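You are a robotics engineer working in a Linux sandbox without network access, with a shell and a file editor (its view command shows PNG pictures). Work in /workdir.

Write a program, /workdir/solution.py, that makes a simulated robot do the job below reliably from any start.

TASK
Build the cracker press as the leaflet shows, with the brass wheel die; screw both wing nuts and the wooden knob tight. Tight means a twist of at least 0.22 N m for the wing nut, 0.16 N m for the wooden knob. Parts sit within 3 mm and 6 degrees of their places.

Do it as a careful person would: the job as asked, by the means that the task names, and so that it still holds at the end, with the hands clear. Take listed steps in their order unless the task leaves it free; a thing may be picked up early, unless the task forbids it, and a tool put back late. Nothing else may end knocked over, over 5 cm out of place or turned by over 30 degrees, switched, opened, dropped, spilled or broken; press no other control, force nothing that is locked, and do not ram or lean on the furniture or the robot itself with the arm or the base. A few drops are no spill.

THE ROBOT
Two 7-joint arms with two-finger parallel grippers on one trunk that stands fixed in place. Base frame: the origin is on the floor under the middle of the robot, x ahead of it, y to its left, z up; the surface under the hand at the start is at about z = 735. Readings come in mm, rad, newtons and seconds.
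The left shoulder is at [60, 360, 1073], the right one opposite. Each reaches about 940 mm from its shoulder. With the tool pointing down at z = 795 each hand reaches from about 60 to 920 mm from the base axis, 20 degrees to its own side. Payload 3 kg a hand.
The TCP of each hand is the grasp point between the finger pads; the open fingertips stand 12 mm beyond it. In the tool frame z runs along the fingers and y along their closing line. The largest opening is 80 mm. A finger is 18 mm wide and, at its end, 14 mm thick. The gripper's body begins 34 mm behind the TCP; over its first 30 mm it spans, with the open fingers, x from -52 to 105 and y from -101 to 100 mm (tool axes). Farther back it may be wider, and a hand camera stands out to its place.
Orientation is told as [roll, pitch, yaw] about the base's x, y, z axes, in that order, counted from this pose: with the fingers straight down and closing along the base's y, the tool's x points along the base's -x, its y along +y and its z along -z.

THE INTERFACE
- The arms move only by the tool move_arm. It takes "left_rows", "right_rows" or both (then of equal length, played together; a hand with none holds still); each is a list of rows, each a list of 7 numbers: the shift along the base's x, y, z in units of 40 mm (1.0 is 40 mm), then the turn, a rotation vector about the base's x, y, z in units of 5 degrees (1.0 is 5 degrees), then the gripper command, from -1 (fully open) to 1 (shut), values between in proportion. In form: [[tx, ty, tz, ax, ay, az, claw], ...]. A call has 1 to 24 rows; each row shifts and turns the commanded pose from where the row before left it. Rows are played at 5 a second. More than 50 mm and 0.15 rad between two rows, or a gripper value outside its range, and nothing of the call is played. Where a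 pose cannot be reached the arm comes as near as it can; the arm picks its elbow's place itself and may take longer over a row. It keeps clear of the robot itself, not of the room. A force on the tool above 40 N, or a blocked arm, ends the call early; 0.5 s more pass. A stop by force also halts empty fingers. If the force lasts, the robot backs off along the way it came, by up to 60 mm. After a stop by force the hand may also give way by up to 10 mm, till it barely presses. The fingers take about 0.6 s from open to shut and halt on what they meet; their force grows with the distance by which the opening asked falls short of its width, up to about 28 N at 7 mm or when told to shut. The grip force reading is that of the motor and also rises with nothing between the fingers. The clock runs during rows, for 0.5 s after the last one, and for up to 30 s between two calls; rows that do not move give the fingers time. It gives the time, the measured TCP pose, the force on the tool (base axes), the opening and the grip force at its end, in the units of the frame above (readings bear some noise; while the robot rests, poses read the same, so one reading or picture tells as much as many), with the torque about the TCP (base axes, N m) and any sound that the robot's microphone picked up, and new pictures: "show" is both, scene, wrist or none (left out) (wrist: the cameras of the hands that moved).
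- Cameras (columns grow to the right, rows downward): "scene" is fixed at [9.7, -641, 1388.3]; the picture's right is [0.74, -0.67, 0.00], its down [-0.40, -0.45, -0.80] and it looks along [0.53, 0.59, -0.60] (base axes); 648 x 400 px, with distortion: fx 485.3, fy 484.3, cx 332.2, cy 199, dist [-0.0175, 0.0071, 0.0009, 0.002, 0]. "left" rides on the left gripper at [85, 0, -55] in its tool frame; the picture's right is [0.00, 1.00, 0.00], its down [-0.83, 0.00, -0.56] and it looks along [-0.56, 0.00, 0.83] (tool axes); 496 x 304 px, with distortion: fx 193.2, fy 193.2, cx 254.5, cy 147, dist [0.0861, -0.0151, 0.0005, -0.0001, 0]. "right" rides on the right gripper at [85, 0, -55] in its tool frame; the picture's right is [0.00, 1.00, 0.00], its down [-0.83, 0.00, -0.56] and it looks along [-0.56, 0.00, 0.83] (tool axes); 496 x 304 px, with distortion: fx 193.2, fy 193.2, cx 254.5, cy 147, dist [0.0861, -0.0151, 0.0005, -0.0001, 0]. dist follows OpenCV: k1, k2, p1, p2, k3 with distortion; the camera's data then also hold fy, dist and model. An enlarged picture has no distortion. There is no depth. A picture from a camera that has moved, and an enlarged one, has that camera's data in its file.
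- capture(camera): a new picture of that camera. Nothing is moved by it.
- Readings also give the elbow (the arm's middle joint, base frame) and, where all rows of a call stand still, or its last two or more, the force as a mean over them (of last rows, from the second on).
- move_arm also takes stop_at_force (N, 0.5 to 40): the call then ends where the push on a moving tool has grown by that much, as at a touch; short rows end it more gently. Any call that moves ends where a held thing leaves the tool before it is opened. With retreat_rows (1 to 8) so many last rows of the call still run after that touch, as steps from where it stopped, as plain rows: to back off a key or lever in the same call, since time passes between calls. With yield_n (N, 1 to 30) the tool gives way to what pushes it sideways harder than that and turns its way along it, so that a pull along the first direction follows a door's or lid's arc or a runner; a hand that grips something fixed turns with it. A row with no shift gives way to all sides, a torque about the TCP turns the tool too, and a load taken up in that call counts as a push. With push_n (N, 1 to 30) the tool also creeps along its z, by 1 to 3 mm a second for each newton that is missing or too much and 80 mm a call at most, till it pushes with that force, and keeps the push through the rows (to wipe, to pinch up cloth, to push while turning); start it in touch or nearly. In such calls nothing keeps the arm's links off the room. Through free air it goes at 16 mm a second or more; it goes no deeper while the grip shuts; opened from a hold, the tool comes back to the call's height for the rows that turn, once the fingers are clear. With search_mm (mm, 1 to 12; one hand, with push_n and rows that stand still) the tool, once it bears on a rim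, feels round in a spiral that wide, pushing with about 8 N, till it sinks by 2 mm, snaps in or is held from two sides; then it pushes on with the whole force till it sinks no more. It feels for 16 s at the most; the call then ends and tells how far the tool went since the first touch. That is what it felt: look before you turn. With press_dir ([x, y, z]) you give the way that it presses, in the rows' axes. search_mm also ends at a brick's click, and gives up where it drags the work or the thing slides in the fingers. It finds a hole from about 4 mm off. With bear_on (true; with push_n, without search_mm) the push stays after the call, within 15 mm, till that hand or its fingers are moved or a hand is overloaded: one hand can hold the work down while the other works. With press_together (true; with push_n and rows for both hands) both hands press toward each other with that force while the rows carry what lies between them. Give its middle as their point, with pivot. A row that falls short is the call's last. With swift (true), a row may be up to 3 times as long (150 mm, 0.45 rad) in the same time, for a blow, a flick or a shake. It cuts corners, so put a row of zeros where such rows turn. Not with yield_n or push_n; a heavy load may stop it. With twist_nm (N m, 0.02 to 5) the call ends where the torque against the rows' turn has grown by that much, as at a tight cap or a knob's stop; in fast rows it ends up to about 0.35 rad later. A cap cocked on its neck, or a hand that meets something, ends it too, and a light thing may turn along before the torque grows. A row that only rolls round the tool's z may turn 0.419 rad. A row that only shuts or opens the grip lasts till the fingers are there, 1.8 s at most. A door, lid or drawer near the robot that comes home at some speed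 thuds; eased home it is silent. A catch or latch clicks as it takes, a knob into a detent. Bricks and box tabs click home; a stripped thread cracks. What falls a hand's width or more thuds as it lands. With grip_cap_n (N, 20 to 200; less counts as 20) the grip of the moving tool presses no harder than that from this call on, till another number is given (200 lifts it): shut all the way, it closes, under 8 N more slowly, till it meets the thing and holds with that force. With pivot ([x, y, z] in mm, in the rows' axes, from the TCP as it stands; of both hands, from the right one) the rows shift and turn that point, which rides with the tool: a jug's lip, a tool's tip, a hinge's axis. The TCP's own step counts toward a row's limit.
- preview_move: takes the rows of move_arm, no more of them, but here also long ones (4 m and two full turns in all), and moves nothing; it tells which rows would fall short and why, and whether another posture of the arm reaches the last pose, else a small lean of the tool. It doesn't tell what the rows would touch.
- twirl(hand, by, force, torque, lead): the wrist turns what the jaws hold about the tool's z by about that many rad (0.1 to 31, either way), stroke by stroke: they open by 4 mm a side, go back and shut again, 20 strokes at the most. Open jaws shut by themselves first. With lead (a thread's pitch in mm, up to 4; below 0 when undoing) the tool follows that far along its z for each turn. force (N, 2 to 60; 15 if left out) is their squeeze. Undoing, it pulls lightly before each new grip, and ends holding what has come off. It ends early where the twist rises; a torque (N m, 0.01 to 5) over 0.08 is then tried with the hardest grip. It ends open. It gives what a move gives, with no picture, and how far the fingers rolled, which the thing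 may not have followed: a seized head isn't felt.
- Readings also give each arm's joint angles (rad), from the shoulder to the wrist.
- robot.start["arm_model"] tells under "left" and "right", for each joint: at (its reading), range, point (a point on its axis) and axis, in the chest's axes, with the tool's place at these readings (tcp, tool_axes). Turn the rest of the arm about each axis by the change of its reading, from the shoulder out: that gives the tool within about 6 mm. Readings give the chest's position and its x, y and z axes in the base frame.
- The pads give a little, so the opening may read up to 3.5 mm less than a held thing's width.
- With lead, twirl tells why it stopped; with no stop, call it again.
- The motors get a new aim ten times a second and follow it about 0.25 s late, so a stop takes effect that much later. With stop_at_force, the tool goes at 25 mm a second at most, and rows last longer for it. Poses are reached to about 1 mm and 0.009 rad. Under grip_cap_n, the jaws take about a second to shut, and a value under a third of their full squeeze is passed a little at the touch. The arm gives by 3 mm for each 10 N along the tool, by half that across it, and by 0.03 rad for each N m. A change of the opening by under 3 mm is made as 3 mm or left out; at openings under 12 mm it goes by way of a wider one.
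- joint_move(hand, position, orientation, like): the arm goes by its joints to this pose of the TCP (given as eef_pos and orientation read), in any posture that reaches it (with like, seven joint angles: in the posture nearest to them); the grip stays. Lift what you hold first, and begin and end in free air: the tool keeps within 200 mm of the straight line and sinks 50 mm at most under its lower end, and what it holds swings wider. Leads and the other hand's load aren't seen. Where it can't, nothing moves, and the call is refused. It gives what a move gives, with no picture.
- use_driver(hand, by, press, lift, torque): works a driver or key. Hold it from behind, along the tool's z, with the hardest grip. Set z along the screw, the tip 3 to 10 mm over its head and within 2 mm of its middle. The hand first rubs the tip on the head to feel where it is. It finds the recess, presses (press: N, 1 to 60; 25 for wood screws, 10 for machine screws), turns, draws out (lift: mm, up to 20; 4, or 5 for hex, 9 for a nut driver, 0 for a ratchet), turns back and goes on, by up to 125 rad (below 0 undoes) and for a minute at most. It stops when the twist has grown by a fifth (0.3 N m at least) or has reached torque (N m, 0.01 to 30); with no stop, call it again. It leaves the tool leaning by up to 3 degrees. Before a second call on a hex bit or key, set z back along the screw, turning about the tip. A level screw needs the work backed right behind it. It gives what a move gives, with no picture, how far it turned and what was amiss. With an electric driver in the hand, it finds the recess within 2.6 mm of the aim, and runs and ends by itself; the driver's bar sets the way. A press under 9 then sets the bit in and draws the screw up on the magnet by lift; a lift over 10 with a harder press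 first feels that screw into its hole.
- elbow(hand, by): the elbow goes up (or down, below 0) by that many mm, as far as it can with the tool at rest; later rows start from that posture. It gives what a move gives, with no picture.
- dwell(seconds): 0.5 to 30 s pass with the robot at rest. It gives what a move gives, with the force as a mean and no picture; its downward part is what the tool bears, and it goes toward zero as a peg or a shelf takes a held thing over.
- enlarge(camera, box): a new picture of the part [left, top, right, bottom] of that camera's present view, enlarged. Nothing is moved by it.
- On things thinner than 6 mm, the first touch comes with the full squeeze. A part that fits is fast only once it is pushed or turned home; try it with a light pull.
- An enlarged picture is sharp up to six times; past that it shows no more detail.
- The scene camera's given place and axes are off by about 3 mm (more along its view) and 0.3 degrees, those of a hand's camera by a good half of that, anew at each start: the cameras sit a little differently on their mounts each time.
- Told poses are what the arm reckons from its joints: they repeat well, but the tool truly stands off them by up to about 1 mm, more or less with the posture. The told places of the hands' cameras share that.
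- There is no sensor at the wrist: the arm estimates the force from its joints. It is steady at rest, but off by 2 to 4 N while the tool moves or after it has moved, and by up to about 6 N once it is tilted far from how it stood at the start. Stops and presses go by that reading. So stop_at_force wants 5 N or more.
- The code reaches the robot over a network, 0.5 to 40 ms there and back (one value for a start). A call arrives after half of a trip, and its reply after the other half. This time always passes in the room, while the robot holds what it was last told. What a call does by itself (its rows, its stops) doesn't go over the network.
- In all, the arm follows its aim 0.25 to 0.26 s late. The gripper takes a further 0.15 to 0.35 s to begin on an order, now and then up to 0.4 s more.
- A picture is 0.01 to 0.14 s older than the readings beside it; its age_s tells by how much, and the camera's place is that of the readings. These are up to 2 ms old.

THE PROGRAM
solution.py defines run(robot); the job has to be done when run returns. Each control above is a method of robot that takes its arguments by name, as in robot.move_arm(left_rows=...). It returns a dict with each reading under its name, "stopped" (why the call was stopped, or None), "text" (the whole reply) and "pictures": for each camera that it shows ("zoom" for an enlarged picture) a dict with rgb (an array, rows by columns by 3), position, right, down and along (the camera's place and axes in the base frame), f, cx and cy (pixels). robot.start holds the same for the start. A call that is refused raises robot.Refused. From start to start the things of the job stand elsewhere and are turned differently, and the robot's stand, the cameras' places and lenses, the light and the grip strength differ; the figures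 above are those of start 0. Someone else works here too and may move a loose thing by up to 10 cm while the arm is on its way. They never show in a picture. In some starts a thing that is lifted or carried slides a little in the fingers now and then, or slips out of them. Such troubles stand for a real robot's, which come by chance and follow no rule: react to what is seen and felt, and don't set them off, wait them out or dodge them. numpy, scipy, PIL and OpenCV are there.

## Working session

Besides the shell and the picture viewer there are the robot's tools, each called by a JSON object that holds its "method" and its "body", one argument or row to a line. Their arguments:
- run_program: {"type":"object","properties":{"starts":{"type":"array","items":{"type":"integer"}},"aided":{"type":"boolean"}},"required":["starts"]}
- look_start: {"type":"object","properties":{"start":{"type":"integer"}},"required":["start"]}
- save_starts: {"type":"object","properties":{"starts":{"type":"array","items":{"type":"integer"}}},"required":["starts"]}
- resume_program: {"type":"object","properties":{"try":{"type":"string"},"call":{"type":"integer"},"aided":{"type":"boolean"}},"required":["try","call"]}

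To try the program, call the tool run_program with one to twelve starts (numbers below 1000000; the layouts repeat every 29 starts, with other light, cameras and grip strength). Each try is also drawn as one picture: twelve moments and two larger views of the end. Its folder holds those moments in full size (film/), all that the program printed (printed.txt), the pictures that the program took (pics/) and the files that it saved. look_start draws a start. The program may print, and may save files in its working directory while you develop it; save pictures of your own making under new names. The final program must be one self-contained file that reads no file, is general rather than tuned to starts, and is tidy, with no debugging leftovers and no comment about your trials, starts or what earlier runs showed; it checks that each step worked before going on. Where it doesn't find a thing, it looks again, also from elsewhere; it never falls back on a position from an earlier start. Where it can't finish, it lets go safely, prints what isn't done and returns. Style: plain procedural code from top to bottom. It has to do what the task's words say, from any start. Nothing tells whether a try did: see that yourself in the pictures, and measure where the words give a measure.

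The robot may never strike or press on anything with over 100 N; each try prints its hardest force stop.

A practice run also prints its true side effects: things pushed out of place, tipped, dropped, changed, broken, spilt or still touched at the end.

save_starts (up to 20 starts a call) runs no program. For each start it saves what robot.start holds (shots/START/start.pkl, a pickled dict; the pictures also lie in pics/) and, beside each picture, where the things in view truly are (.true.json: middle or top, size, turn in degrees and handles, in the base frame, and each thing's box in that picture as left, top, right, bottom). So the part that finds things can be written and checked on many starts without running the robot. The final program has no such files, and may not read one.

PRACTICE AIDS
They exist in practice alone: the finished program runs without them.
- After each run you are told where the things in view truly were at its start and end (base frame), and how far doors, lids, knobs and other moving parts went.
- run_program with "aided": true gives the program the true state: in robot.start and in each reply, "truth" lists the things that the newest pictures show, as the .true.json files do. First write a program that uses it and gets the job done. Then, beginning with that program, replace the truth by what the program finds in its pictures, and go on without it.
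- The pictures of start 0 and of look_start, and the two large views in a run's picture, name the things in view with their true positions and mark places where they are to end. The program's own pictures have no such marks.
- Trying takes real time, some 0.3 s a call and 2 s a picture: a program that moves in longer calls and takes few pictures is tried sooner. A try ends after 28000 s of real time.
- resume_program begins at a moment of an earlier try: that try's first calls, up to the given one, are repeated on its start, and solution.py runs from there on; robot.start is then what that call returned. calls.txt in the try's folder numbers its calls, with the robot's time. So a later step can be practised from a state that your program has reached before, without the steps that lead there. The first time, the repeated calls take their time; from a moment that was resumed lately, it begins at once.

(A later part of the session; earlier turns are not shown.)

View /workdir/dev/mont0.png

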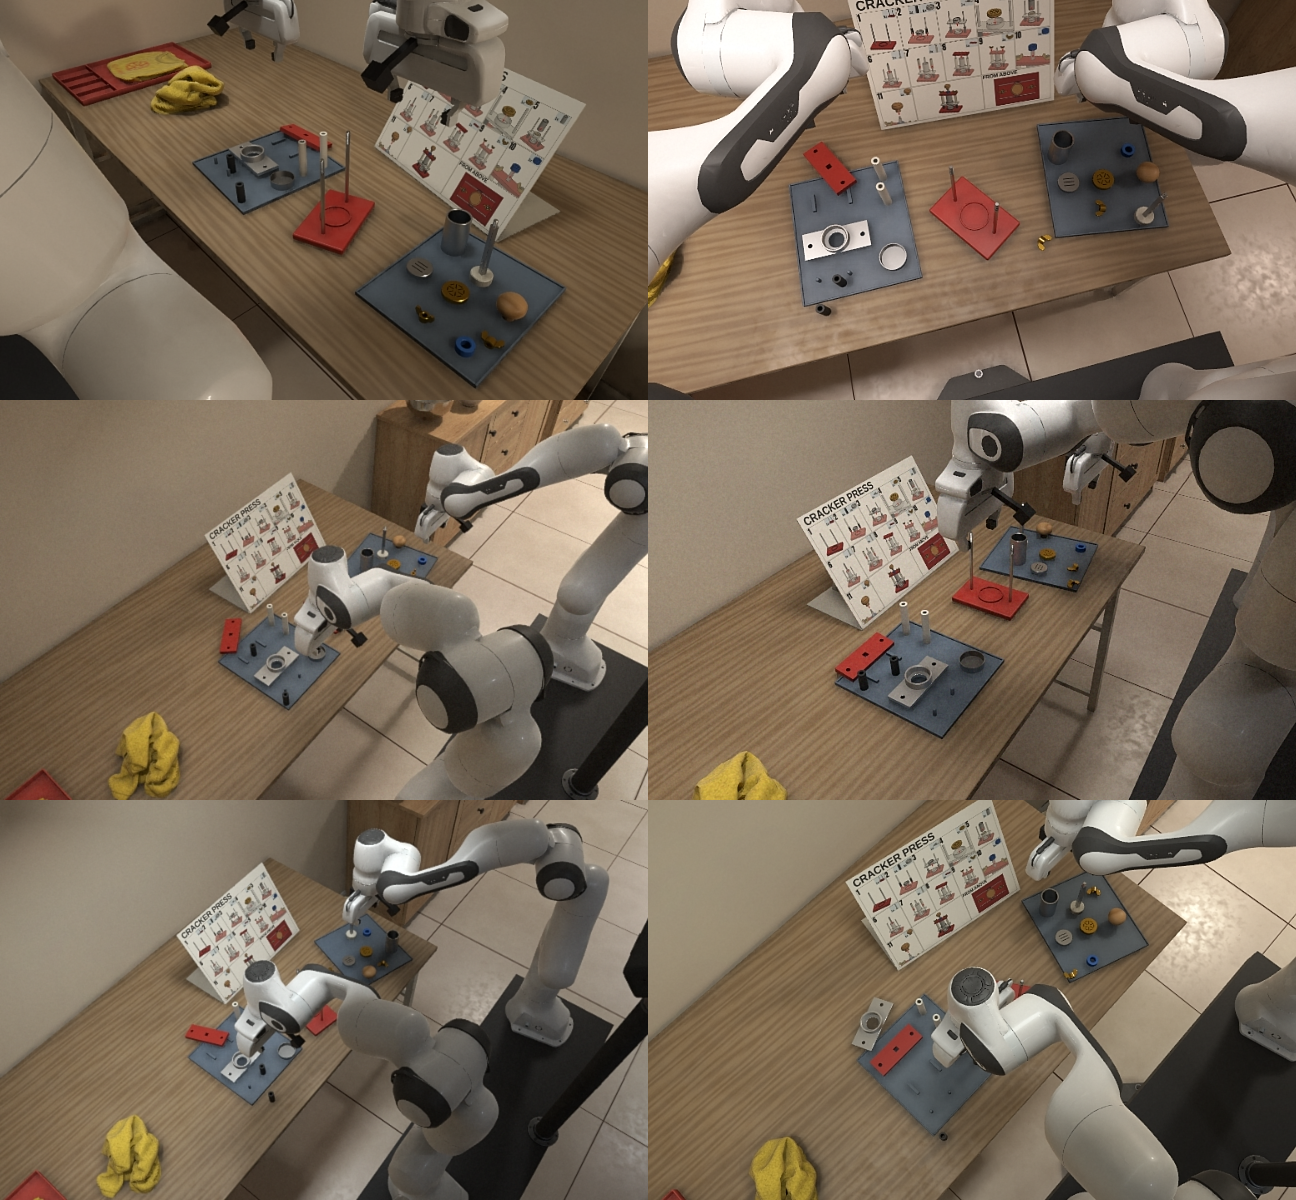

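```bash
cd /workdir; awk '/^[a-z]/{p=!($0~/press base|top plate|wing nut|die holder|tray/)} p' dev/list.txt
```

```text
steel drip dish
   0 539 108 750 57 57 18 -73 0 741 759
   1 470 115 750 57 57 18 -90 0 741 759
   2 623 99 750 57 57 18 -88 0 741 759
   3 573 211 750 57 57 18 -89 0 741 759
   4 613 252 750 57 57 18 -59 0 741 759
   5 579 259 750 57 57 18 -53 0 741 759
   6 537 136 750 57 57 18 -7 0 741 759
   7 570 115 750 57 57 18 -90 0 741 759
   8 626 199 750 57 57 18 -91 0 741 759
   9 457 268 750 57 57 18 -58 0 741 759
   10 520 165 750 57 57 18 -90 0 741 759
   11 615 187 750 57 57 18 -84 0 741 759
   12 589 306 750 57 57 18 39 0 741 759
   13 511 189 750 57 57 18 -83 0 741 759
   14 547 192 750 57 57 18 32 0 741 759
   15 598 214 750 57 57 18 -148 0 741 759
   16 400 266 750 57 57 18 -97 0 741 759
   17 447 234 750 57 57 18 134 0 741 759
   18 558 156 750 57 57 18 -96 0 741 759
   19 852 383 744 57 57 18 -159 0 735 753
short black spacer
   0 433 117 764 18 18 46 180 0 741 787
   0 481 228 764 18 18 46 -152 0 741 787
   1 395 271 758 18 18 46 -25 0 735 781
   1 444 229 764 18 18 46 96 0 741 787
   2 581 284 764 18 18 46 -13 0 741 787
   2 774 217 764 18 18 46 104 0 741 787
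   3 731 391 764 18 18 46 179 0 741 787
   3 701 321 764 18 18 46 145 0 741 787
   4 544 405 758 18 18 46 140 0 735 781
   4 626 353 764 18 18 46 -89 0 741 787
   5 445 448 758 18 18 46 -88 0 735 781
   5 515 256 764 18 18 46 71 0 741 787
   6 704 327 764 18 18 46 -167 0 741 787
   6 615 140 764 18 18 46 -61 0 741 787
   7 501 187 758 18 18 46 34 0 735 781
   7 637 134 764 18 18 46 65 0 741 787
   8 730 424 758 18 18 46 5 0 735 781
   8 685 202 764 18 18 46 19 0 741 787
   9 427 389 764 18 18 46 158 0 741 787
   9 553 254 764 18 18 46 -37 0 741 787
   10 479 230 764 18 18 46 -131 0 741 787
   10 756 139 758 18 18 46 64 0 735 781
   11 576 365 764 18 18 46 83 0 741 787
   11 676 197 764 18 18 46 -139 0 741 787
   12 615 406 764 18 18 46 8 0 741 787
   12 876 340 758 18 18 46 150 0 735 781
   13 630 371 764 18 18 46 -72 0 741 787
   13 489 282 764 18 18 46 -83 0 741 787
   14 460 295 758 18 18 46 -55 0 735 781
   14 560 260 764 18 18 46 -90 0 741 787
   15 543 358 758 18 18 46 106 0 735 781
   15 710 178 764 18 18 46 -69 0 741 787
   16 493 428 758 18 18 46 -155 0 735 781
   16 432 323 764 18 18 46 15 0 741 787
   17 392 372 758 18 18 46 -144 0 735 781
   17 511 187 764 18 18 46 -109 0 741 787
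   18 503 366 758 18 18 46 -133 0 735 781
   18 707 244 764 18 18 46 61 0 741 787
   19 571 203 758 18 18 46 93 0 735 781
   19 538 362 764 18 18 46 166 0 741 787
long white spacer
   0 598 104 786 18 18 90 -94 0 741 831
   0 658 100 786 18 18 90 -94 0 741 831
   1 600 105 786 18 18 90 -90 0 741 831
   1 660 105 786 18 18 90 -90 0 741 831
   2 753 93 786 18 18 90 -88 0 741 831
   2 813 95 786 18 18 90 -88 0 741 831
   3 703 203 786 18 18 90 -89 0 741 831
   3 763 204 786 18 18 90 -89 0 741 831
   4 767 250 786 18 18 90 -89 0 741 831
   4 827 250 786 18 18 90 -89 0 741 831
   5 650 255 786 18 18 90 -90 0 741 831
   5 710 255 786 18 18 90 -90 0 741 831
   6 690 138 786 18 18 90 -91 0 741 831
   6 750 136 786 18 18 90 -91 0 741 831
   7 700 105 786 18 18 90 -90 0 741 831
   7 760 105 786 18 18 90 -90 0 741 831
   8 755 187 786 18 18 90 -91 0 741 831
   8 815 186 786 18 18 90 -91 0 741 831
   9 602 239 786 18 18 90 -88 0 741 831
   9 662 241 786 18 18 90 -88 0 741 831
   10 650 155 786 18 18 90 -90 0 741 831
   10 710 155 786 18 18 90 -90 0 741 831
   11 746 190 786 18 18 90 -84 0 741 831
   11 805 195 786 18 18 90 -84 0 741 831
   12 733 259 786 18 18 90 -94 0 741 831
   12 793 255 786 18 18 90 -94 0 741 831
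   13 641 195 786 18 18 90 -83 0 741 831
   13 701 203 786 18 18 90 -83 0 741 831
   14 700 155 786 18 18 90 -90 0 741 831
   14 760 155 786 18 18 90 -90 0 741 831
   15 750 155 786 18 18 90 -90 0 741 831
   15 810 155 786 18 18 90 -90 0 741 831
   16 548 201 786 18 18 90 -95 0 741 831
   16 608 196 786 18 18 90 -95 0 741 831
   17 600 205 786 18 18 90 -90 0 741 831
   17 660 205 786 18 18 90 -90 0 741 831
   18 700 155 786 18 18 90 -90 0 741 831
   18 760 155 786 18 18 90 -90 0 741 831
   19 700 255 786 18 18 90 -90 0 741 831
   19 760 255 786 18 18 90 -90 0 741 831
brass wheel die
   0 554 -361 752 48 48 10 -89 0 747 757
   1 531 -372 752 48 48 10 -98 0 747 757
   2 661 -375 752 48 48 10 -82 0 747 757
   3 625 -270 752 48 48 10 -81 0 747 757
   4 648 -245 752 48 48 10 -108 0 747 757
   5 547 -231 752 48 48 10 -111 0 747 757
   6 616 -312 752 48 48 10 -101 0 747 757
   7 586 -386 752 48 48 10 -102 0 747 757
   8 667 -252 752 48 48 10 -84 0 747 757
   9 514 -228 752 48 48 10 -87 0 747 757
   10 555 -288 752 48 48 10 -73 0 747 757
   11 634 -311 752 48 48 10 -74 0 747 757
   12 688 -197 752 48 48 10 -93 0 747 757
   13 574 -261 752 48 48 10 -92 0 747 757
   14 618 -308 752 48 48 10 -63 0 747 757
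   15 664 -336 752 48 48 10 -94 0 747 757
   16 477 -289 752 48 48 10 -75 0 747 757
   17 488 -266 752 48 48 10 -95 0 747 757
   18 598 -332 752 48 48 10 -86 0 747 757
   19 630 -234 752 48 48 10 -84 0 747 757
press barrel
   0 652 -284 781 48 48 80 -89 0 741 821
   1 617 -294 781 48 48 80 16 0 741 821
   2 730 -305 781 48 48 80 -178 0 741 821
   3 688 -208 781 48 48 80 -5 0 741 821
   4 587 -319 781 48 48 80 106 0 741 821
   5 667 -197 781 48 48 80 -111 0 741 821
   6 728 -258 781 48 48 80 -101 0 741 821
   7 651 -474 781 48 48 80 -156 0 741 821
   8 758 -167 781 48 48 80 -84 0 741 821
   9 610 -148 781 48 48 80 -87 0 741 821
   10 642 -178 781 48 48 80 171 0 741 821
   11 710 -212 781 48 48 80 -74 0 741 821
   12 764 -265 781 48 48 80 -5 0 741 821
   13 656 -177 781 48 48 80 -148 0 741 821
   14 677 -253 781 48 48 80 -137 0 741 821
   15 769 -269 781 48 48 80 -94 0 741 821
   16 554 -191 781 48 48 80 -75 0 741 821
   17 613 -196 781 48 48 80 15 0 741 821
   18 687 -265 781 48 48 80 -92 0 741 821
   19 710 -182 781 48 48 80 -159 0 741 821
plunger
   0 622 -368 811 40 40 140 -112 0 741 881
   1 428 -430 811 40 40 140 -70 0 741 881
   2 724 -396 811 40 40 140 108 0 741 881
   3 721 -288 811 40 40 140 -103 0 741 881
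   4 742 -280 811 40 40 140 -108 0 741 881
   5 609 -256 811 40 40 140 -24 0 741 881
   6 713 -336 811 40 40 140 -101 0 741 881
   7 728 -340 811 40 40 140 126 0 741 881
   8 738 -278 811 40 40 140 -95 0 741 881
   9 603 -263 811 40 40 140 -171 0 741 881
   10 648 -335 811 40 40 140 44 0 741 881
   11 732 -289 811 40 40 140 -74 0 741 881
   12 604 -155 811 40 40 140 73 0 741 881
   13 673 -271 811 40 40 140 -92 0 741 881
   14 732 -332 811 40 40 140 91 0 741 881
   15 763 -349 811 40 40 140 -94 0 741 881
   16 571 -290 811 40 40 140 61 0 741 881
   17 556 -363 811 40 40 140 -100 0 741 881
   18 669 -389 811 40 40 140 60 0 741 881
   19 707 -253 811 40 40 140 -122 0 741 881
blue stop ring
   0 477 -437 748 30 30 14 -89 0 741 755
   1 588 -453 748 30 30 14 43 0 741 755
   2 595 -461 748 30 30 14 -82 0 741 755
   3 560 -356 748 30 30 14 -81 0 741 755
   4 701 -326 748 30 30 14 -172 0 741 755
   5 475 -160 748 30 30 14 -66 0 741 755
   6 511 -355 748 30 30 14 5 0 741 755
   7 523 -451 748 30 30 14 -176 0 741 755
   8 627 -328 748 30 30 14 99 0 741 755
   9 428 -338 748 30 30 14 96 0 741 755
   10 536 -404 748 30 30 14 164 0 741 755
   11 578 -320 748 30 30 14 -144 0 741 755
   12 589 -226 748 30 30 14 116 0 741 755
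   13 662 -321 748 30 30 14 93 0 741 755
   14 600 -397 748 30 30 14 37 0 741 755
   15 617 -401 748 30 30 14 -66 0 741 755
   16 444 -394 748 30 30 14 26 0 741 755
   17 557 -262 748 30 30 14 -4 0 741 755
   18 554 -403 748 30 30 14 -21 0 741 755
   19 581 -269 748 30 30 14 -79 0 741 755
wooden knob
   0 585 -447 761 48 48 41 83 0 741 782
   1 518 -468 761 48 48 41 -113 0 741 782
   2 708 -477 761 48 48 41 96 0 741 782
   3 685 -368 761 48 48 41 102 0 741 782
   4 579 -164 761 48 48 41 -90 0 741 782
   5 506 -299 761 48 48 41 -114 0 741 782
   6 648 -389 761 48 48 41 155 0 741 782
   7 579 -465 761 48 48 41 -102 0 741 782
   8 725 -352 761 48 48 41 -24 0 741 782
   9 526 -335 761 48 48 41 86 0 741 782
   10 587 -360 761 48 48 41 -73 0 741 782
   11 628 -388 761 48 48 41 -122 0 741 782
   12 836 -129 761 48 48 41 95 0 741 782
   13 575 -362 761 48 48 41 75 0 741 782
   14 662 -374 761 48 48 41 -63 0 741 782
   15 740 -439 761 48 48 41 -47 0 741 782
   16 568 -375 761 48 48 41 164 0 741 782
   17 492 -344 761 48 48 41 -95 0 741 782
   18 510 -340 761 48 48 41 97 0 741 782
   19 624 -336 761 48 48 41 -75 0 741 782
steel ribbon die
   1 542 -294 752 48 48 10 -98 0 747 757
   2 649 -298 752 48 48 10 -82 0 747 757
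   3 613 -193 752 48 48 10 -81 0 747 757
   4 672 -171 752 48 48 10 -108 0 747 757
   5 575 -158 752 48 48 10 -111 0 747 757
   6 631 -235 752 48 48 10 -101 0 747 757
   8 659 -174 752 48 48 10 -84 0 747 757
   11 613 -236 752 48 48 10 -74 0 747 757
   13 577 -184 752 48 48 10 -92 0 747 757
   14 583 -239 752 48 48 10 -63 0 747 757
   15 670 -258 752 48 48 10 -94 0 747 757
   18 592 -255 752 48 48 10 -86 0 747 757
   19 622 -157 752 48 48 10 -84 0 747 757
```

View /workdir/dev/mont6.png

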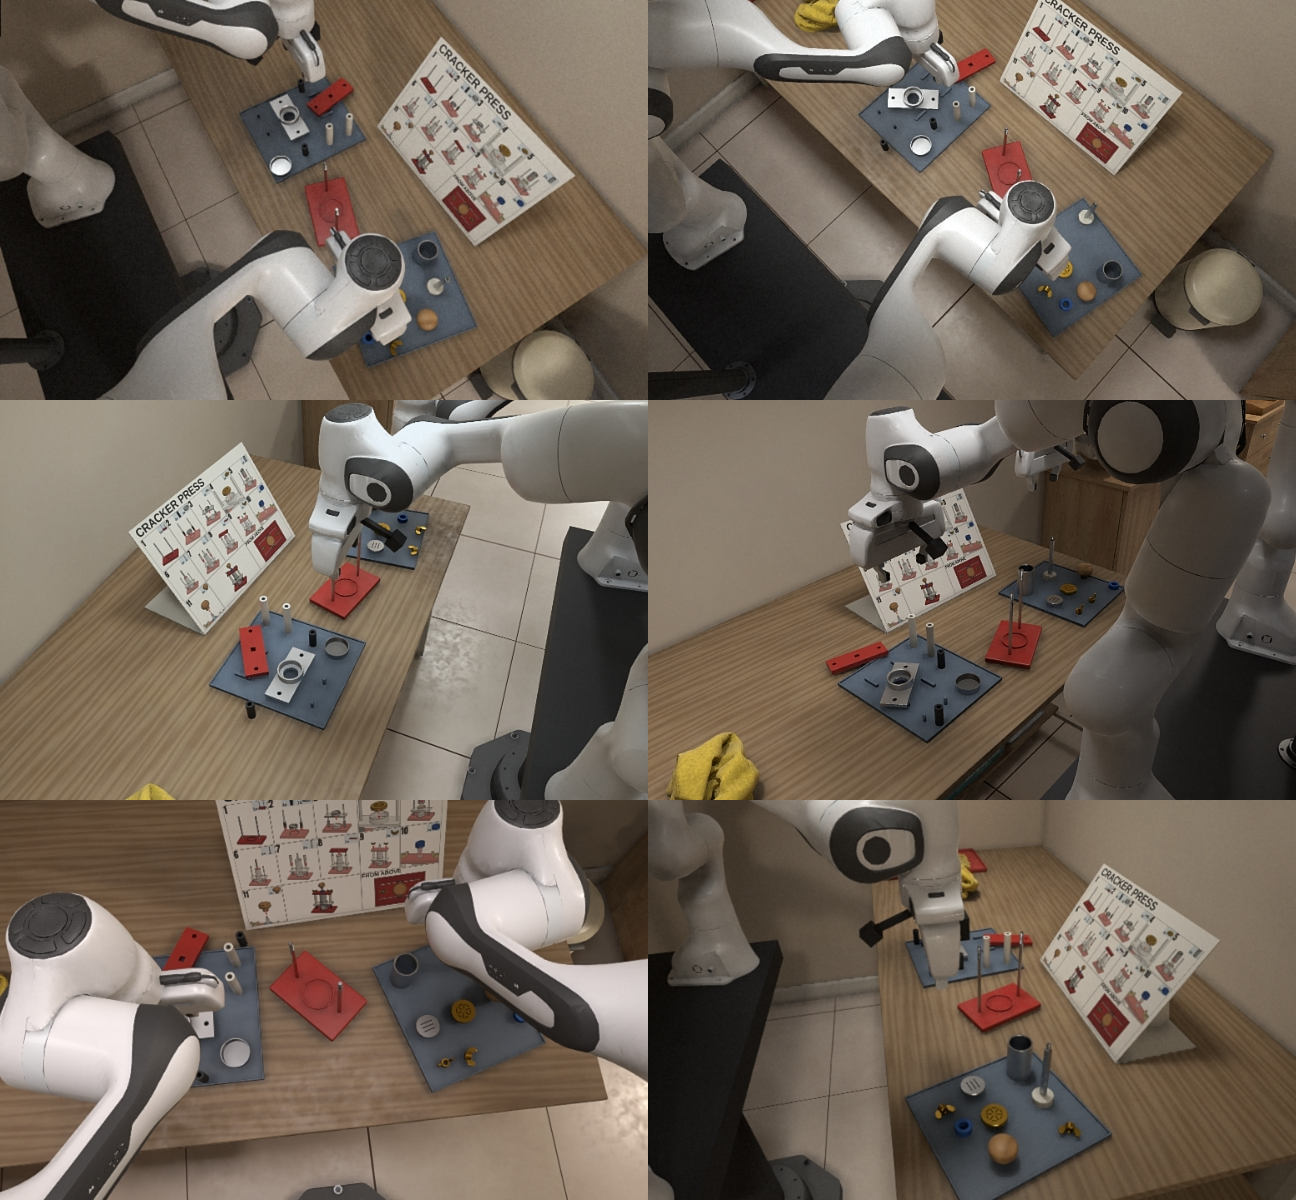

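```bash
cd /workdir; cat > solution.py <<'EOF'
import numpy as np, pickle
def run(robot):
    r = robot.move_arm(left_rows=[[0,1,0.5,0,0,0,-1]]*3, right_rows=[[0,-1,0.5,0,0,0,-1]]*3, show='scene')
    print(r['text'])
    for box in ([205,5,315,70],[295,0,405,60],[215,40,325,105],[300,35,410,100],[220,75,330,135],[305,60,415,120]):
        r = robot.enlarge(camera='scene', box=box)
EOF
```

```text
(no output)
```

{"method": "run_program", "body": {
  "starts": [1]
}}

```text
start 1: the program ran to its end; ended at 1 s after 7 calls; force stops 0; side effects: none; picture: runs/003_start1/film.png
truly, at the start (base frame, mm): press base middle [517.0, -72.0, 830.0], turned 35.0 degrees; steel drip dish middle [470.0, 115.0, 750.0], turned -90.0 degrees; short black spacer middle [395.0, 271.0, 758.0], turned -25.0 degrees; long white spacer middle [600.0, 105.0, 786.0], turned -90.0 degrees; short black spacer middle [444.0, 229.0, 764.0], turned 96.0 degrees; long white spacer middle [660.0, 105.0, 786.0], turned -90.0 degrees; die holder middle [535.0, 225.0, 761.0], turned -90.0 degrees; red top plate middle [711.0, 218.0, 749.0], turned 28.0 degrees; brass wheel die middle [531.0, -372.0, 752.0], turned -98.0 degrees; press barrel middle [617.0, -294.0, 781.0], turned 16.0 degrees; plunger middle [428.0, -430.0, 811.0], turned -70.0 degrees; blue stop ring middle [588.0, -453.0, 748.0], turned 43.0 degrees; wing nut middle [428.0, -203.0, 743.0], turned -50.0 degrees; wing nut middle [469.0, -344.0, 749.0], turned 161.0 degrees; wooden knob middle [518.0, -468.0, 761.0], turned -113.0 degrees; steel ribbon die middle [542.0, -294.0, 752.0], turned -98.0 degrees
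truly, at the end (base frame, mm): press base middle [517.0, -72.0, 830.0], turned 35.0 degrees; steel drip dish middle [470.0, 115.0, 750.0], turned -90.0 degrees; short black spacer middle [395.0, 271.0, 758.0], turned -25.0 degrees; long white spacer middle [600.0, 105.0, 786.0], turned -90.0 degrees; short black spacer middle [444.0, 229.0, 764.0], turned 96.0 degrees; long white spacer middle [660.0, 105.0, 786.0], turned -90.0 degrees; die holder middle [535.0, 225.0, 761.0], turned -90.0 degrees; red top plate middle [711.0, 218.0, 749.0], turned 28.0 degrees; brass wheel die middle [531.0, -372.0, 752.0], turned -98.0 degrees; press barrel middle [617.0, -294.0, 781.0], turned 16.0 degrees; plunger middle [428.0, -430.0, 811.0], turned -70.0 degrees; blue stop ring middle [588.0, -453.0, 748.0], turned 43.0 degrees; wing nut middle [428.0, -203.0, 743.0], turned -50.0 degrees; wing nut middle [469.0, -344.0, 749.0], turned 161.0 degrees; wooden knob middle [518.0, -468.0, 761.0], turned -113.0 degrees; press fittings tray middle [551.0, -374.0, 741.0], turned -98.0 degrees
clock: 1.2
left_eef_pos: [665.2, 274.1, 1151.2]
left_orientation: [-0.003, 0.002, -0.002]
left_ft_force: [1.5, 0.3, -1.6]
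left_moment: [0.02, 0.03, -0.05]
left_gripper_width: 80.0
left_finger_force: 0.1
left_joint angles: [0.106, 0.157, 0.037, 1.662, -0.003, 1.325, 0.141]
left_elbow: [189.9, 343.2, 1371.9]
right_eef_pos: [587.1, -448.0, 1099.6]
right_orientation: [0.004, -0.002, 0.0]
right_ft_force: [-2.5, 0.5, -1.5]
right_moment: [-0.22, -0.09, -0.1]
right_gripper_width: 80.0
right_finger_force: 0.1
right_joint angles: [-0.073, -0.061, -0.091, 2.066, -0.002, 1.136, -0.164]
right_elbow: [122.0, -372.0, 1393.1]
left joints allow a turn about the tool's z of: [3.84, -1.92]
right joints allow a turn about the tool's z of: [2.094, -3.491]
chest position: [0.3, -0.1, 1073.0]
chest axes: [[1.0, 0.0, -0.0002], [0.0, 1.0, 0.0], [0.0002, 0.0, 1.0]]
```

```bash
cd /workdir; cat > dev/mont.py <<'EOF'
import sys
from PIL import Image, ImageDraw
out=sys.argv[1]; cols=int(sys.argv[2]); fs=sys.argv[3:]
ims=[Image.open(f).convert('RGB') for f in fs]
w=max(i.width for i in ims); h=max(i.height for i in ims)
rows=(len(ims)+cols-1)//cols
W=Image.new('RGB',(w*cols,h*rows))
for k,im in enumerate(ims):
    W.paste(im,((k%cols)*w,(k//cols)*h))
    ImageDraw.Draw(W).text(((k%cols)*w+3,(k//cols)*h+3),fs[k].split('/')[-1],fill=(0,255,0))
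if W.width>1600: W=W.resize((1600,int(W.height*1600/W.width)),Image.LANCZOS)
W.save(out)
EOF
python3 dev/mont.py dev/m.png 2 runs/003_start1/pics/*zoom.png
```

```text
(no output)
```

View /workdir/dev/m.png

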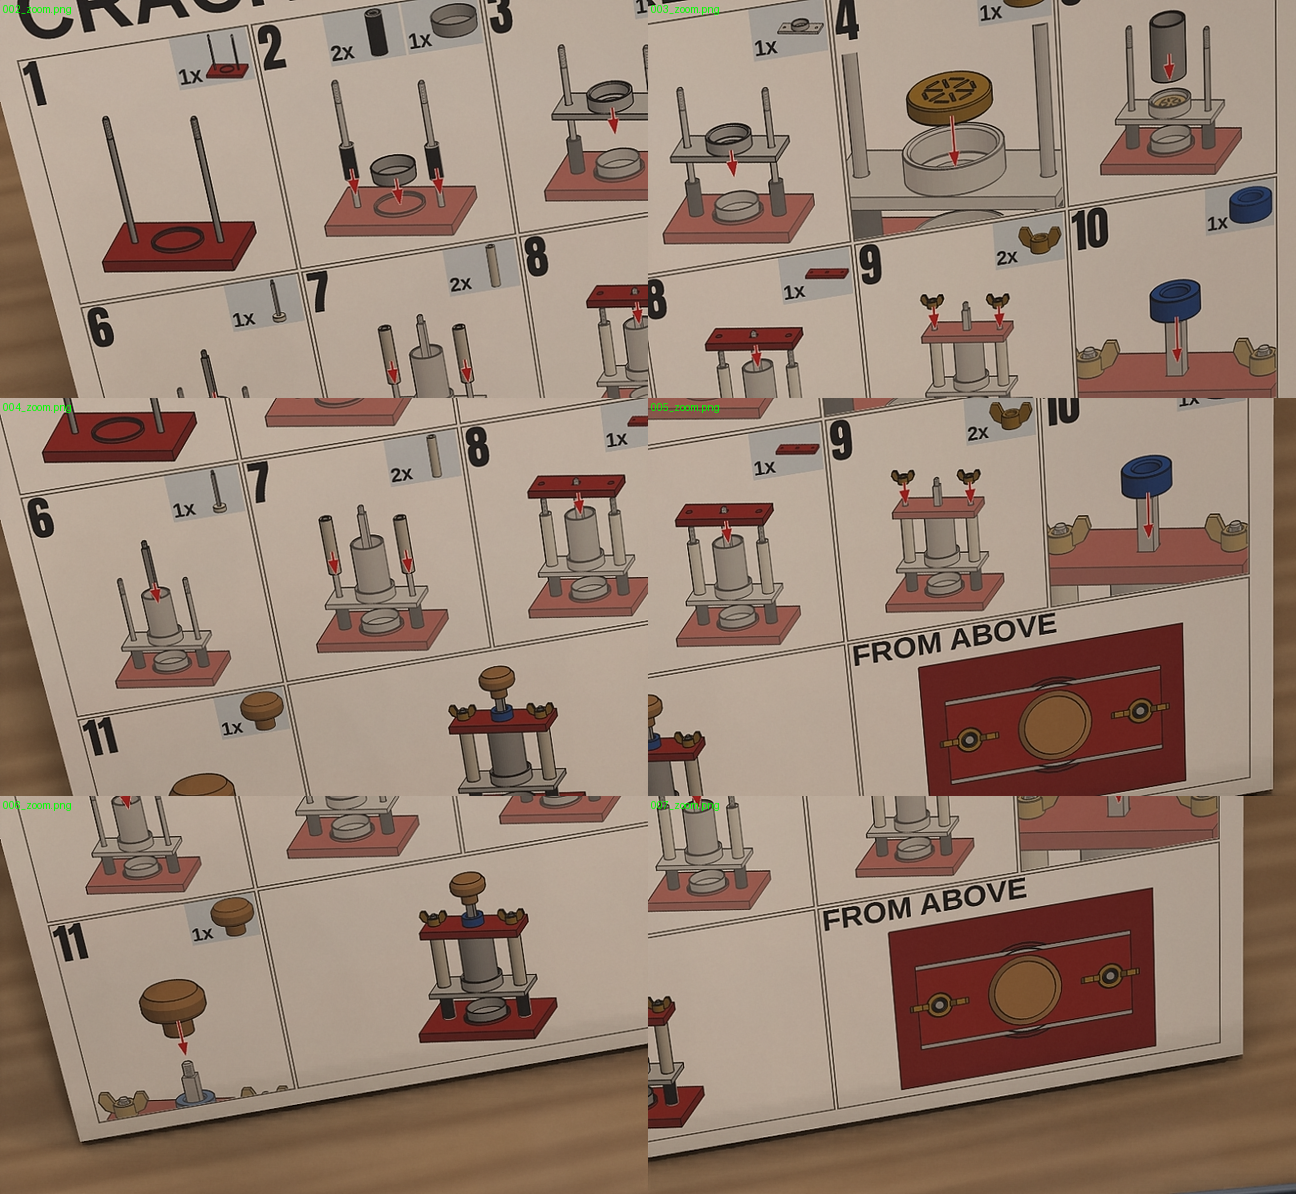

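```bash
cd /workdir
cat > dev/lib0.py <<'EOF'
import numpy as np, pickle, cv2, time
from scipy.spatial.transform import Rotation as Rot
R0=np.diag([-1.,1,-1])
S={}
def rz(d): return Rot.from_euler('z',d,degrees=True).as_matrix()
def ry(d): return Rot.from_euler('y',d,degrees=True).as_matrix()
def rx(d): return Rot.from_euler('x',d,degrees=True).as_matrix()
def init(robot):
    S['robot']=robot; S['r']=robot.start; S['grip']={'left':-1,'right':-1}
def pose(h):
    r=S['r']; return np.array(r[h+'_eef_pos'],float), Rot.from_euler('xyz',r[h+'_orientation']).as_matrix()@R0
def rows_to(h,p,R,step=30,astep=7,n=None):
    p0,Ra=pose(h)
    if R is None: R=Ra
    d=np.array(p,float)-p0; w=Rot.from_matrix(R@Ra.T).as_rotvec(degrees=True)
    n=n or int(max(1,np.ceil(np.linalg.norm(d)/step),np.ceil(np.linalg.norm(w)/astep)))
    return [[*(d/n/40),*(w/n/5),S['grip'][h]]]*n
def go(h,p,R=None,step=30,astep=7,**kw):
    rows=rows_to(h,p,R,step,astep)
    while rows:
        S['r']=S['robot'].move_arm(**{h+'_rows':[list(map(float,x)) for x in rows[:24]]},**kw); rows=rows[24:]
        if S['r']['stopped']: print('stopped',S['r']['stopped']); break
    return S['r']
def grip(h,mm,**kw):
    S['grip'][h]=float(np.clip(1-mm/40,-1,1))
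    S['r']=S['robot'].move_arm(**{h+'_rows':[[0,0,0,0,0,0,S['grip'][h]]]},**kw); return S['r']
def show(h,tag=''):
    r=S['r']; print(tag,'t',r['clock'],r[h+'_eef_pos'],r[h+'_orientation'],'F',r[h+'_ft_force'],'M',r[h+'_moment'],'w',r[h+'_gripper_width'],r[h+'_finger_force'],r['stopped'])
def proj(pic,P):
    d=np.array(P,float)-pic['position']; x=d@pic['right']/(d@pic['along']); y=d@pic['down']/(d@pic['along'])
    k=pic.get('dist') or [0]*5; r2=x*x+y*y; g=1+k[0]*r2+k[1]*r2*r2
    return np.stack([pic['cx']+pic['f']*(x*g+2*k[2]*x*y+k[3]*(r2+2*x*x)),pic['cy']+pic.get('fy',pic['f'])*(y*g+k[2]*(r2+2*y*y)+2*k[3]*x*y)],-1)
def campic(h):
    pic=dict(S['robot'].start['pictures'][h])
    if h!='scene':
        p,R=pose(h); pic['position']=p+R@[85,0,-55]; pic['right']=R@[0,1,0]; pic['down']=R@[-.8265,0,-.563]; pic['along']=R@[-.563,0,.8265]
    return pic
def zoom(h,P,rad):
    pic=campic(h); u,v=proj(pic,P); H,W=pic['rgb'].shape[:2]
    s=rad*pic['f']/((np.array(P)-pic['position'])@pic['along']); s=max(s,H/12)
    box=[u-s*W/H,v-s,u+s*W/H,v+s]
    box=[int(round(x)) for x in np.clip(box,0,[W,H,W,H])]
    return S['robot'].enlarge(camera=h,box=box)['pictures']['zoom']
def truth(name):
    return [t for t in S['robot'].start['truth'] if t['name']==name]
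EOF
cat > dev/e1.py <<'EOF'
def run(robot):
    init(robot)
    show('left'); show('right')
    def view(h,P,rad,d=130,z=None,yaw=0):
        R=rz(yaw)@R0
        P=np.array(P,float)
        tgt=P-R@(np.array([85,0,-55])+d*np.array([0.0,0,1])+np.array([-30,0,0]))
        go(h,[*tgt[:2],max(pose(h)[0][2],tgt[2])],R); go(h,tgt,R); show(h,str(tgt))
        z=zoom(h,P,rad); print(z['f'],z['rgb'].shape)
    go('right',[450,-400,1050],R0)
    go('left',[600,0,1050],R0); robot.capture(camera='left')
    view('left',[538,-72,750],100,d=290)
    view('left',[538,-72,926],70,d=110)
    go('left',[600,200,1000],R0)
    view('left',[542,229,760],50,d=190)
    view('left',[704,224,755],50,d=190)
    view('left',[539,108,755],35,d=200)
    view('left',[598,104,831],25,d=130)
    view('right',[554,-361,757],30,d=220)
    view('right',[622,-368,881],20,d=100)
    view('right',[652,-284,821],30,d=160)
    view('right',[476,-357,755],20,d=200)
    view('right',[515,-459,750],20,d=200)
    view('right',[477,-437,750],20,d=200)
    print(S['r']['text'])
EOF
cat dev/lib0.py dev/e1.py > solution.py
```

```text
(no output)
```

{"method": "run_program", "body": {
  "starts": [0]
}}

```text
start 0: the program crashed; ended at 5 s after 5 calls; force stops 0; side effects: none; picture: runs/004_start0/film.png
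truly, at the start (base frame, mm): press base middle [538.0, -72.0, 830.0], turned -158.0 degrees; steel drip dish middle [539.0, 108.0, 750.0], turned -73.0 degrees; short black spacer middle [433.0, 117.0, 764.0], turned 180.0 degrees; long white spacer middle [598.0, 104.0, 786.0], turned -94.0 degrees; short black spacer middle [481.0, 228.0, 764.0], turned -152.0 degrees; long white spacer middle [658.0, 100.0, 786.0], turned -94.0 degrees; die holder middle [542.0, 229.0, 761.0], turned -94.0 degrees; red top plate middle [704.0, 224.0, 751.0], turned -83.0 degrees; brass wheel die middle [554.0, -361.0, 752.0], turned -89.0 degrees; press barrel middle [652.0, -284.0, 781.0], turned -89.0 degrees; plunger middle [622.0, -368.0, 811.0], turned -112.0 degrees; blue stop ring middle [477.0, -437.0, 748.0], turned -89.0 degrees; wing nut middle [515.0, -459.0, 749.0], turned 98.0 degrees; wing nut middle [476.0, -357.0, 751.0], turned -89.0 degrees; wooden knob middle [585.0, -447.0, 761.0], turned 83.0 degrees; press parts tray middle [559.0, 193.0, 747.0], turned -94.0 degrees
truly, at the end (base frame, mm): press base middle [538.0, -72.0, 830.0], turned -158.0 degrees; steel drip dish middle [539.0, 108.0, 750.0], turned -73.0 degrees; short black spacer middle [433.0, 117.0, 764.0], turned 180.0 degrees; long white spacer middle [598.0, 104.0, 786.0], turned -94.0 degrees; short black spacer middle [481.0, 228.0, 764.0], turned -152.0 degrees; long white spacer middle [658.0, 100.0, 786.0], turned -94.0 degrees; die holder middle [542.0, 229.0, 761.0], turned -94.0 degrees; red top plate middle [704.0, 224.0, 751.0], turned -83.0 degrees; brass wheel die middle [554.0, -361.0, 752.0], turned -89.0 degrees; press barrel middle [652.0, -284.0, 781.0], turned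 -89.0 degrees; plunger middle [622.0, -368.0, 811.0], turned -112.0 degrees; blue stop ring middle [477.0, -437.0, 748.0], turned -89.0 degrees; wing nut middle [515.0, -459.0, 749.0], turned 98.0 degrees; wing nut middle [476.0, -357.0, 751.0], turned -89.0 degrees; wooden knob middle [585.0, -447.0, 761.0], turned 83.0 degrees; steel ribbon die middle [552.0, -283.0, 752.0], turned -89.0 degrees
 t 0.0 [551.5, 158.6, 1041.0] [0.0, 0.0, 0.0] F [0.0, 0.0, 0.0] M [0.0, 0.0, 0.0] w 79.9 0.0 None
 t 0.0 [511.8, -272.2, 1089.8] [0.0, 0.0, -0.002] F [0.0, 0.0, 0.0] M [0.0, 0.0, 0.0] w 79.9 0.1 None
[593. -72. 985.] t 5.5 [593.2, -71.7, 984.7] [0.0, 0.0, 0.0] F [-0.2, 0.2, 0.7] M [0.01, -0.06, 0.17] w 79.9 0.0 None
Traceback (most recent call last):
  File "solution.py", line 57, in run
    view('left',[538,-72,750],100,d=290)
    ~~~~^^^^^^^^^^^^^^^^^^^^^^^^^^^^^^^^
  File "solution.py", line 54, in view
    z=zoom(h,P,rad); print(z['f'],z['rgb'].shape)
  File "solution.py", line 39, in zoom
    pic=campic(h); u,v=proj(pic,P); H,W=pic['rgb'].shape[:2]
                       ~~~~^^^^^^^
  File "solution.py", line 31, in proj
    k=pic.get('dist') or [0]*5; r2=x*x+y*y; g=1+k[0]*r2+k[1]*r2*r2
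      ^^^^^^^^^^^^^^^^^^^^^^^^
ValueError: The truth value of an array with more than one element is ambiguous. Use a.any() or a.all()
```

```bash
cd /workdir; sed -i "s/k=pic.get('dist') or \[0\]\*5;/k=pic.get('dist',[0]*5);/" dev/lib0.py; cat dev/lib0.py dev/e1.py > solution.py
```

```text
(no output)
```

{"method": "run_program", "body": {
  "starts": [0]
}}

```text
start 0: the program ran to its end; ended at 32 s after 40 calls; force stops 0; side effects: none; picture: runs/005_start0/film.png
truly, at the start (base frame, mm): press base middle [538.0, -72.0, 830.0], turned -158.0 degrees; steel drip dish middle [539.0, 108.0, 750.0], turned -73.0 degrees; short black spacer middle [433.0, 117.0, 764.0], turned 180.0 degrees; long white spacer middle [598.0, 104.0, 786.0], turned -94.0 degrees; short black spacer middle [481.0, 228.0, 764.0], turned -152.0 degrees; long white spacer middle [658.0, 100.0, 786.0], turned -94.0 degrees; die holder middle [542.0, 229.0, 761.0], turned -94.0 degrees; red top plate middle [704.0, 224.0, 751.0], turned -83.0 degrees; brass wheel die middle [554.0, -361.0, 752.0], turned -89.0 degrees; press barrel middle [652.0, -284.0, 781.0], turned -89.0 degrees; plunger middle [622.0, -368.0, 811.0], turned -112.0 degrees; blue stop ring middle [477.0, -437.0, 748.0], turned -89.0 degrees; wing nut middle [515.0, -459.0, 749.0], turned 98.0 degrees; wing nut middle [476.0, -357.0, 751.0], turned -89.0 degrees; wooden knob middle [585.0, -447.0, 761.0], turned 83.0 degrees; press parts tray middle [559.0, 193.0, 747.0], turned -94.0 degrees
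truly, at the end (base frame, mm): press base middle [538.0, -72.0, 830.0], turned -158.0 degrees; steel drip dish middle [539.0, 108.0, 750.0], turned -73.0 degrees; short black spacer middle [433.0, 117.0, 764.0], turned 180.0 degrees; long white spacer middle [598.0, 104.0, 786.0], turned -94.0 degrees; short black spacer middle [481.0, 228.0, 764.0], turned -152.0 degrees; long white spacer middle [658.0, 100.0, 786.0], turned -94.0 degrees; die holder middle [542.0, 229.0, 761.0], turned -94.0 degrees; red top plate middle [704.0, 224.0, 751.0], turned -83.0 degrees; brass wheel die middle [554.0, -361.0, 752.0], turned -89.0 degrees; press barrel middle [652.0, -284.0, 781.0], turned -89.0 degrees; plunger middle [622.0, -368.0, 811.0], turned -112.0 degrees; blue stop ring middle [477.0, -437.0, 748.0], turned -89.0 degrees; wing nut middle [515.0, -459.0, 749.0], turned 98.0 degrees; wing nut middle [476.0, -357.0, 751.0], turned -89.0 degrees; wooden knob middle [585.0, -447.0, 761.0], turned 83.0 degrees; press fittings tray middle [574.0, -360.0, 741.0], turned -89.0 degrees
 0.0, 0.0] F [-0.3, 0.3, 0.7] M [0.01, -0.08, 0.15] w 79.9 0.0 None
402.2 (305, 496, 3)
[593. -72. 981.] t 6.9 [592.4, -72.5, 981.3] [0.0, 0.0, 0.0] F [-0.1, 0.4, 0.5] M [-0.02, -0.16, 0.17] w 79.9 0.1 None
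252.3 (305, 496, 3)
[597. 229. 895.] t 11.6 [596.5, 229.5, 895.0] [-0.002, 0.0, -0.003] F [0.1, -0.4, 0.9] M [0.02, -0.01, 0.19] w 79.9 0.1 None
540.1 (305, 496, 3)
[759. 224. 890.] t 14.0 [758.1, 223.4, 890.2] [0.0, -0.002, -0.004] F [-0.8, 0.0, -0.6] M [0.02, -0.06, 0.27] w 79.9 0.1 None
543.1 (305, 496, 3)
[594. 108. 900.] t 16.9 [593.7, 107.9, 900.4] [0.002, 0.0, -0.004] F [0.0, 1.1, -0.3] M [-0.05, -0.04, 0.2] w 79.9 0.0 None
810.5 (305, 496, 3)
[653. 104. 906.] t 18.6 [653.5, 104.0, 905.8] [-0.003, -0.002, -0.003] F [-0.4, 1.0, 0.1] M [-0.12, -0.04, 0.22] w 79.9 0.1 None
763.7 (305, 496, 3)
[ 609. -361.  922.] t 21.8 [608.4, -361.9, 923.3] [0.0, -0.005, 0.005] F [1.0, 0.6, -0.7] M [-0.16, 0.11, 0.11] w 79.9 0.0 None
1024.3 (305, 496, 3)
[ 677. -368.  926.] t 23.6 [677.1, -367.6, 925.8] [0.002, -0.002, -0.005] F [0.7, 0.5, -2.8] M [-0.29, -0.02, -0.1] w 79.9 0.0 None
756.6 (305, 496, 3)
[ 707. -284.  926.] t 25.4 [706.6, -283.7, 925.9] [0.002, -0.002, 0.002] F [1.6, 0.6, -0.8] M [-0.19, 0.05, 0.19] w 79.9 0.0 None
770.5 (305, 496, 3)
[ 531. -357.  900.] t 28.1 [532.5, -356.5, 900.6] [0.003, 0.005, 0.004] F [0.2, 0.9, -0.4] M [-0.33, -0.08, 0.12] w 79.9 0.0 None
1171.3 (305, 496, 3)
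[ 570. -459.  895.] t 30.1 [569.9, -457.9, 895.3] [-0.002, 0.0, 0.005] F [0.9, -1.5, -0.7] M [-0.05, 0.02, 0.26] w 79.9 0.0 None
1185.0 (305, 496, 3)
[ 532. -437.  895.] t 31.7 [532.1, -437.6, 895.4] [-0.002, 0.0, -0.004] F [1.0, -0.2, -1.6] M [-0.09, -0.08, -0.05] w 79.9 0.0 None
1170.2 (305, 496, 3)
clock: 31.7
left_eef_pos: [653.1, 104.2, 906.1]
left_orientation: [-0.003, -0.002, -0.003]
left_ft_force: [-0.2, 0.0, 0.2]
left_moment: [-0.03, -0.07, 0.08]
left_gripper_width: 79.9
left_finger_force: 0.1
left_joint angles: [0.326, 0.487, 0.089, 1.836, -0.054, 0.819, 0.438]
left_elbow: [266.0, 282.9, 1314.1]
right_eef_pos: [532.1, -437.6, 895.4]
right_orientation: [-0.002, 0.0, -0.004]
right_ft_force: [1.0, -0.2, -1.6]
right_moment: [-0.09, -0.08, -0.05]
right_gripper_width: 79.9
right_finger_force: 0.0
right_joint angles: [-0.054, 0.096, -0.108, 2.471, 0.016, 0.574, -0.169]
right_elbow: [171.1, -375.0, 1380.0]
right joints allow a turn about the tool's z of: [2.269, -3.491]
chest position: [-0.0, 0.1, 1072.8]
chest axes: [[1.0, 0.0, 0.0], [0.0, 1.0, 0.0], [0.0, 0.0, 1.0]]
```

```bash
cd /workdir; d=$(ls -d runs/* | tail -1); python3 dev/mont.py dev/m.png 3 $d/pics/*zoom.png $d/pics/00[1-9]_left.png; cat $d/calls.txt | cut -c1-150 | head -20
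```

```text
1 1.5 s move_arm
2 3.2 s move_arm
3 3.2 s capture
4 4.3 s move_arm
5 5.5 s move_arm
6 5.5 s enlarge
7 6.2 s move_arm
8 6.9 s move_arm
9 6.9 s enlarge
10 9.4 s move_arm
11 10.3 s move_arm
12 11.6 s move_arm
13 11.6 s enlarge
14 13.3 s move_arm
15 14.0 s move_arm
16 14.0 s enlarge
17 16.2 s move_arm
18 16.9 s move_arm
19 16.9 s enlarge
20 17.9 s move_arm
```

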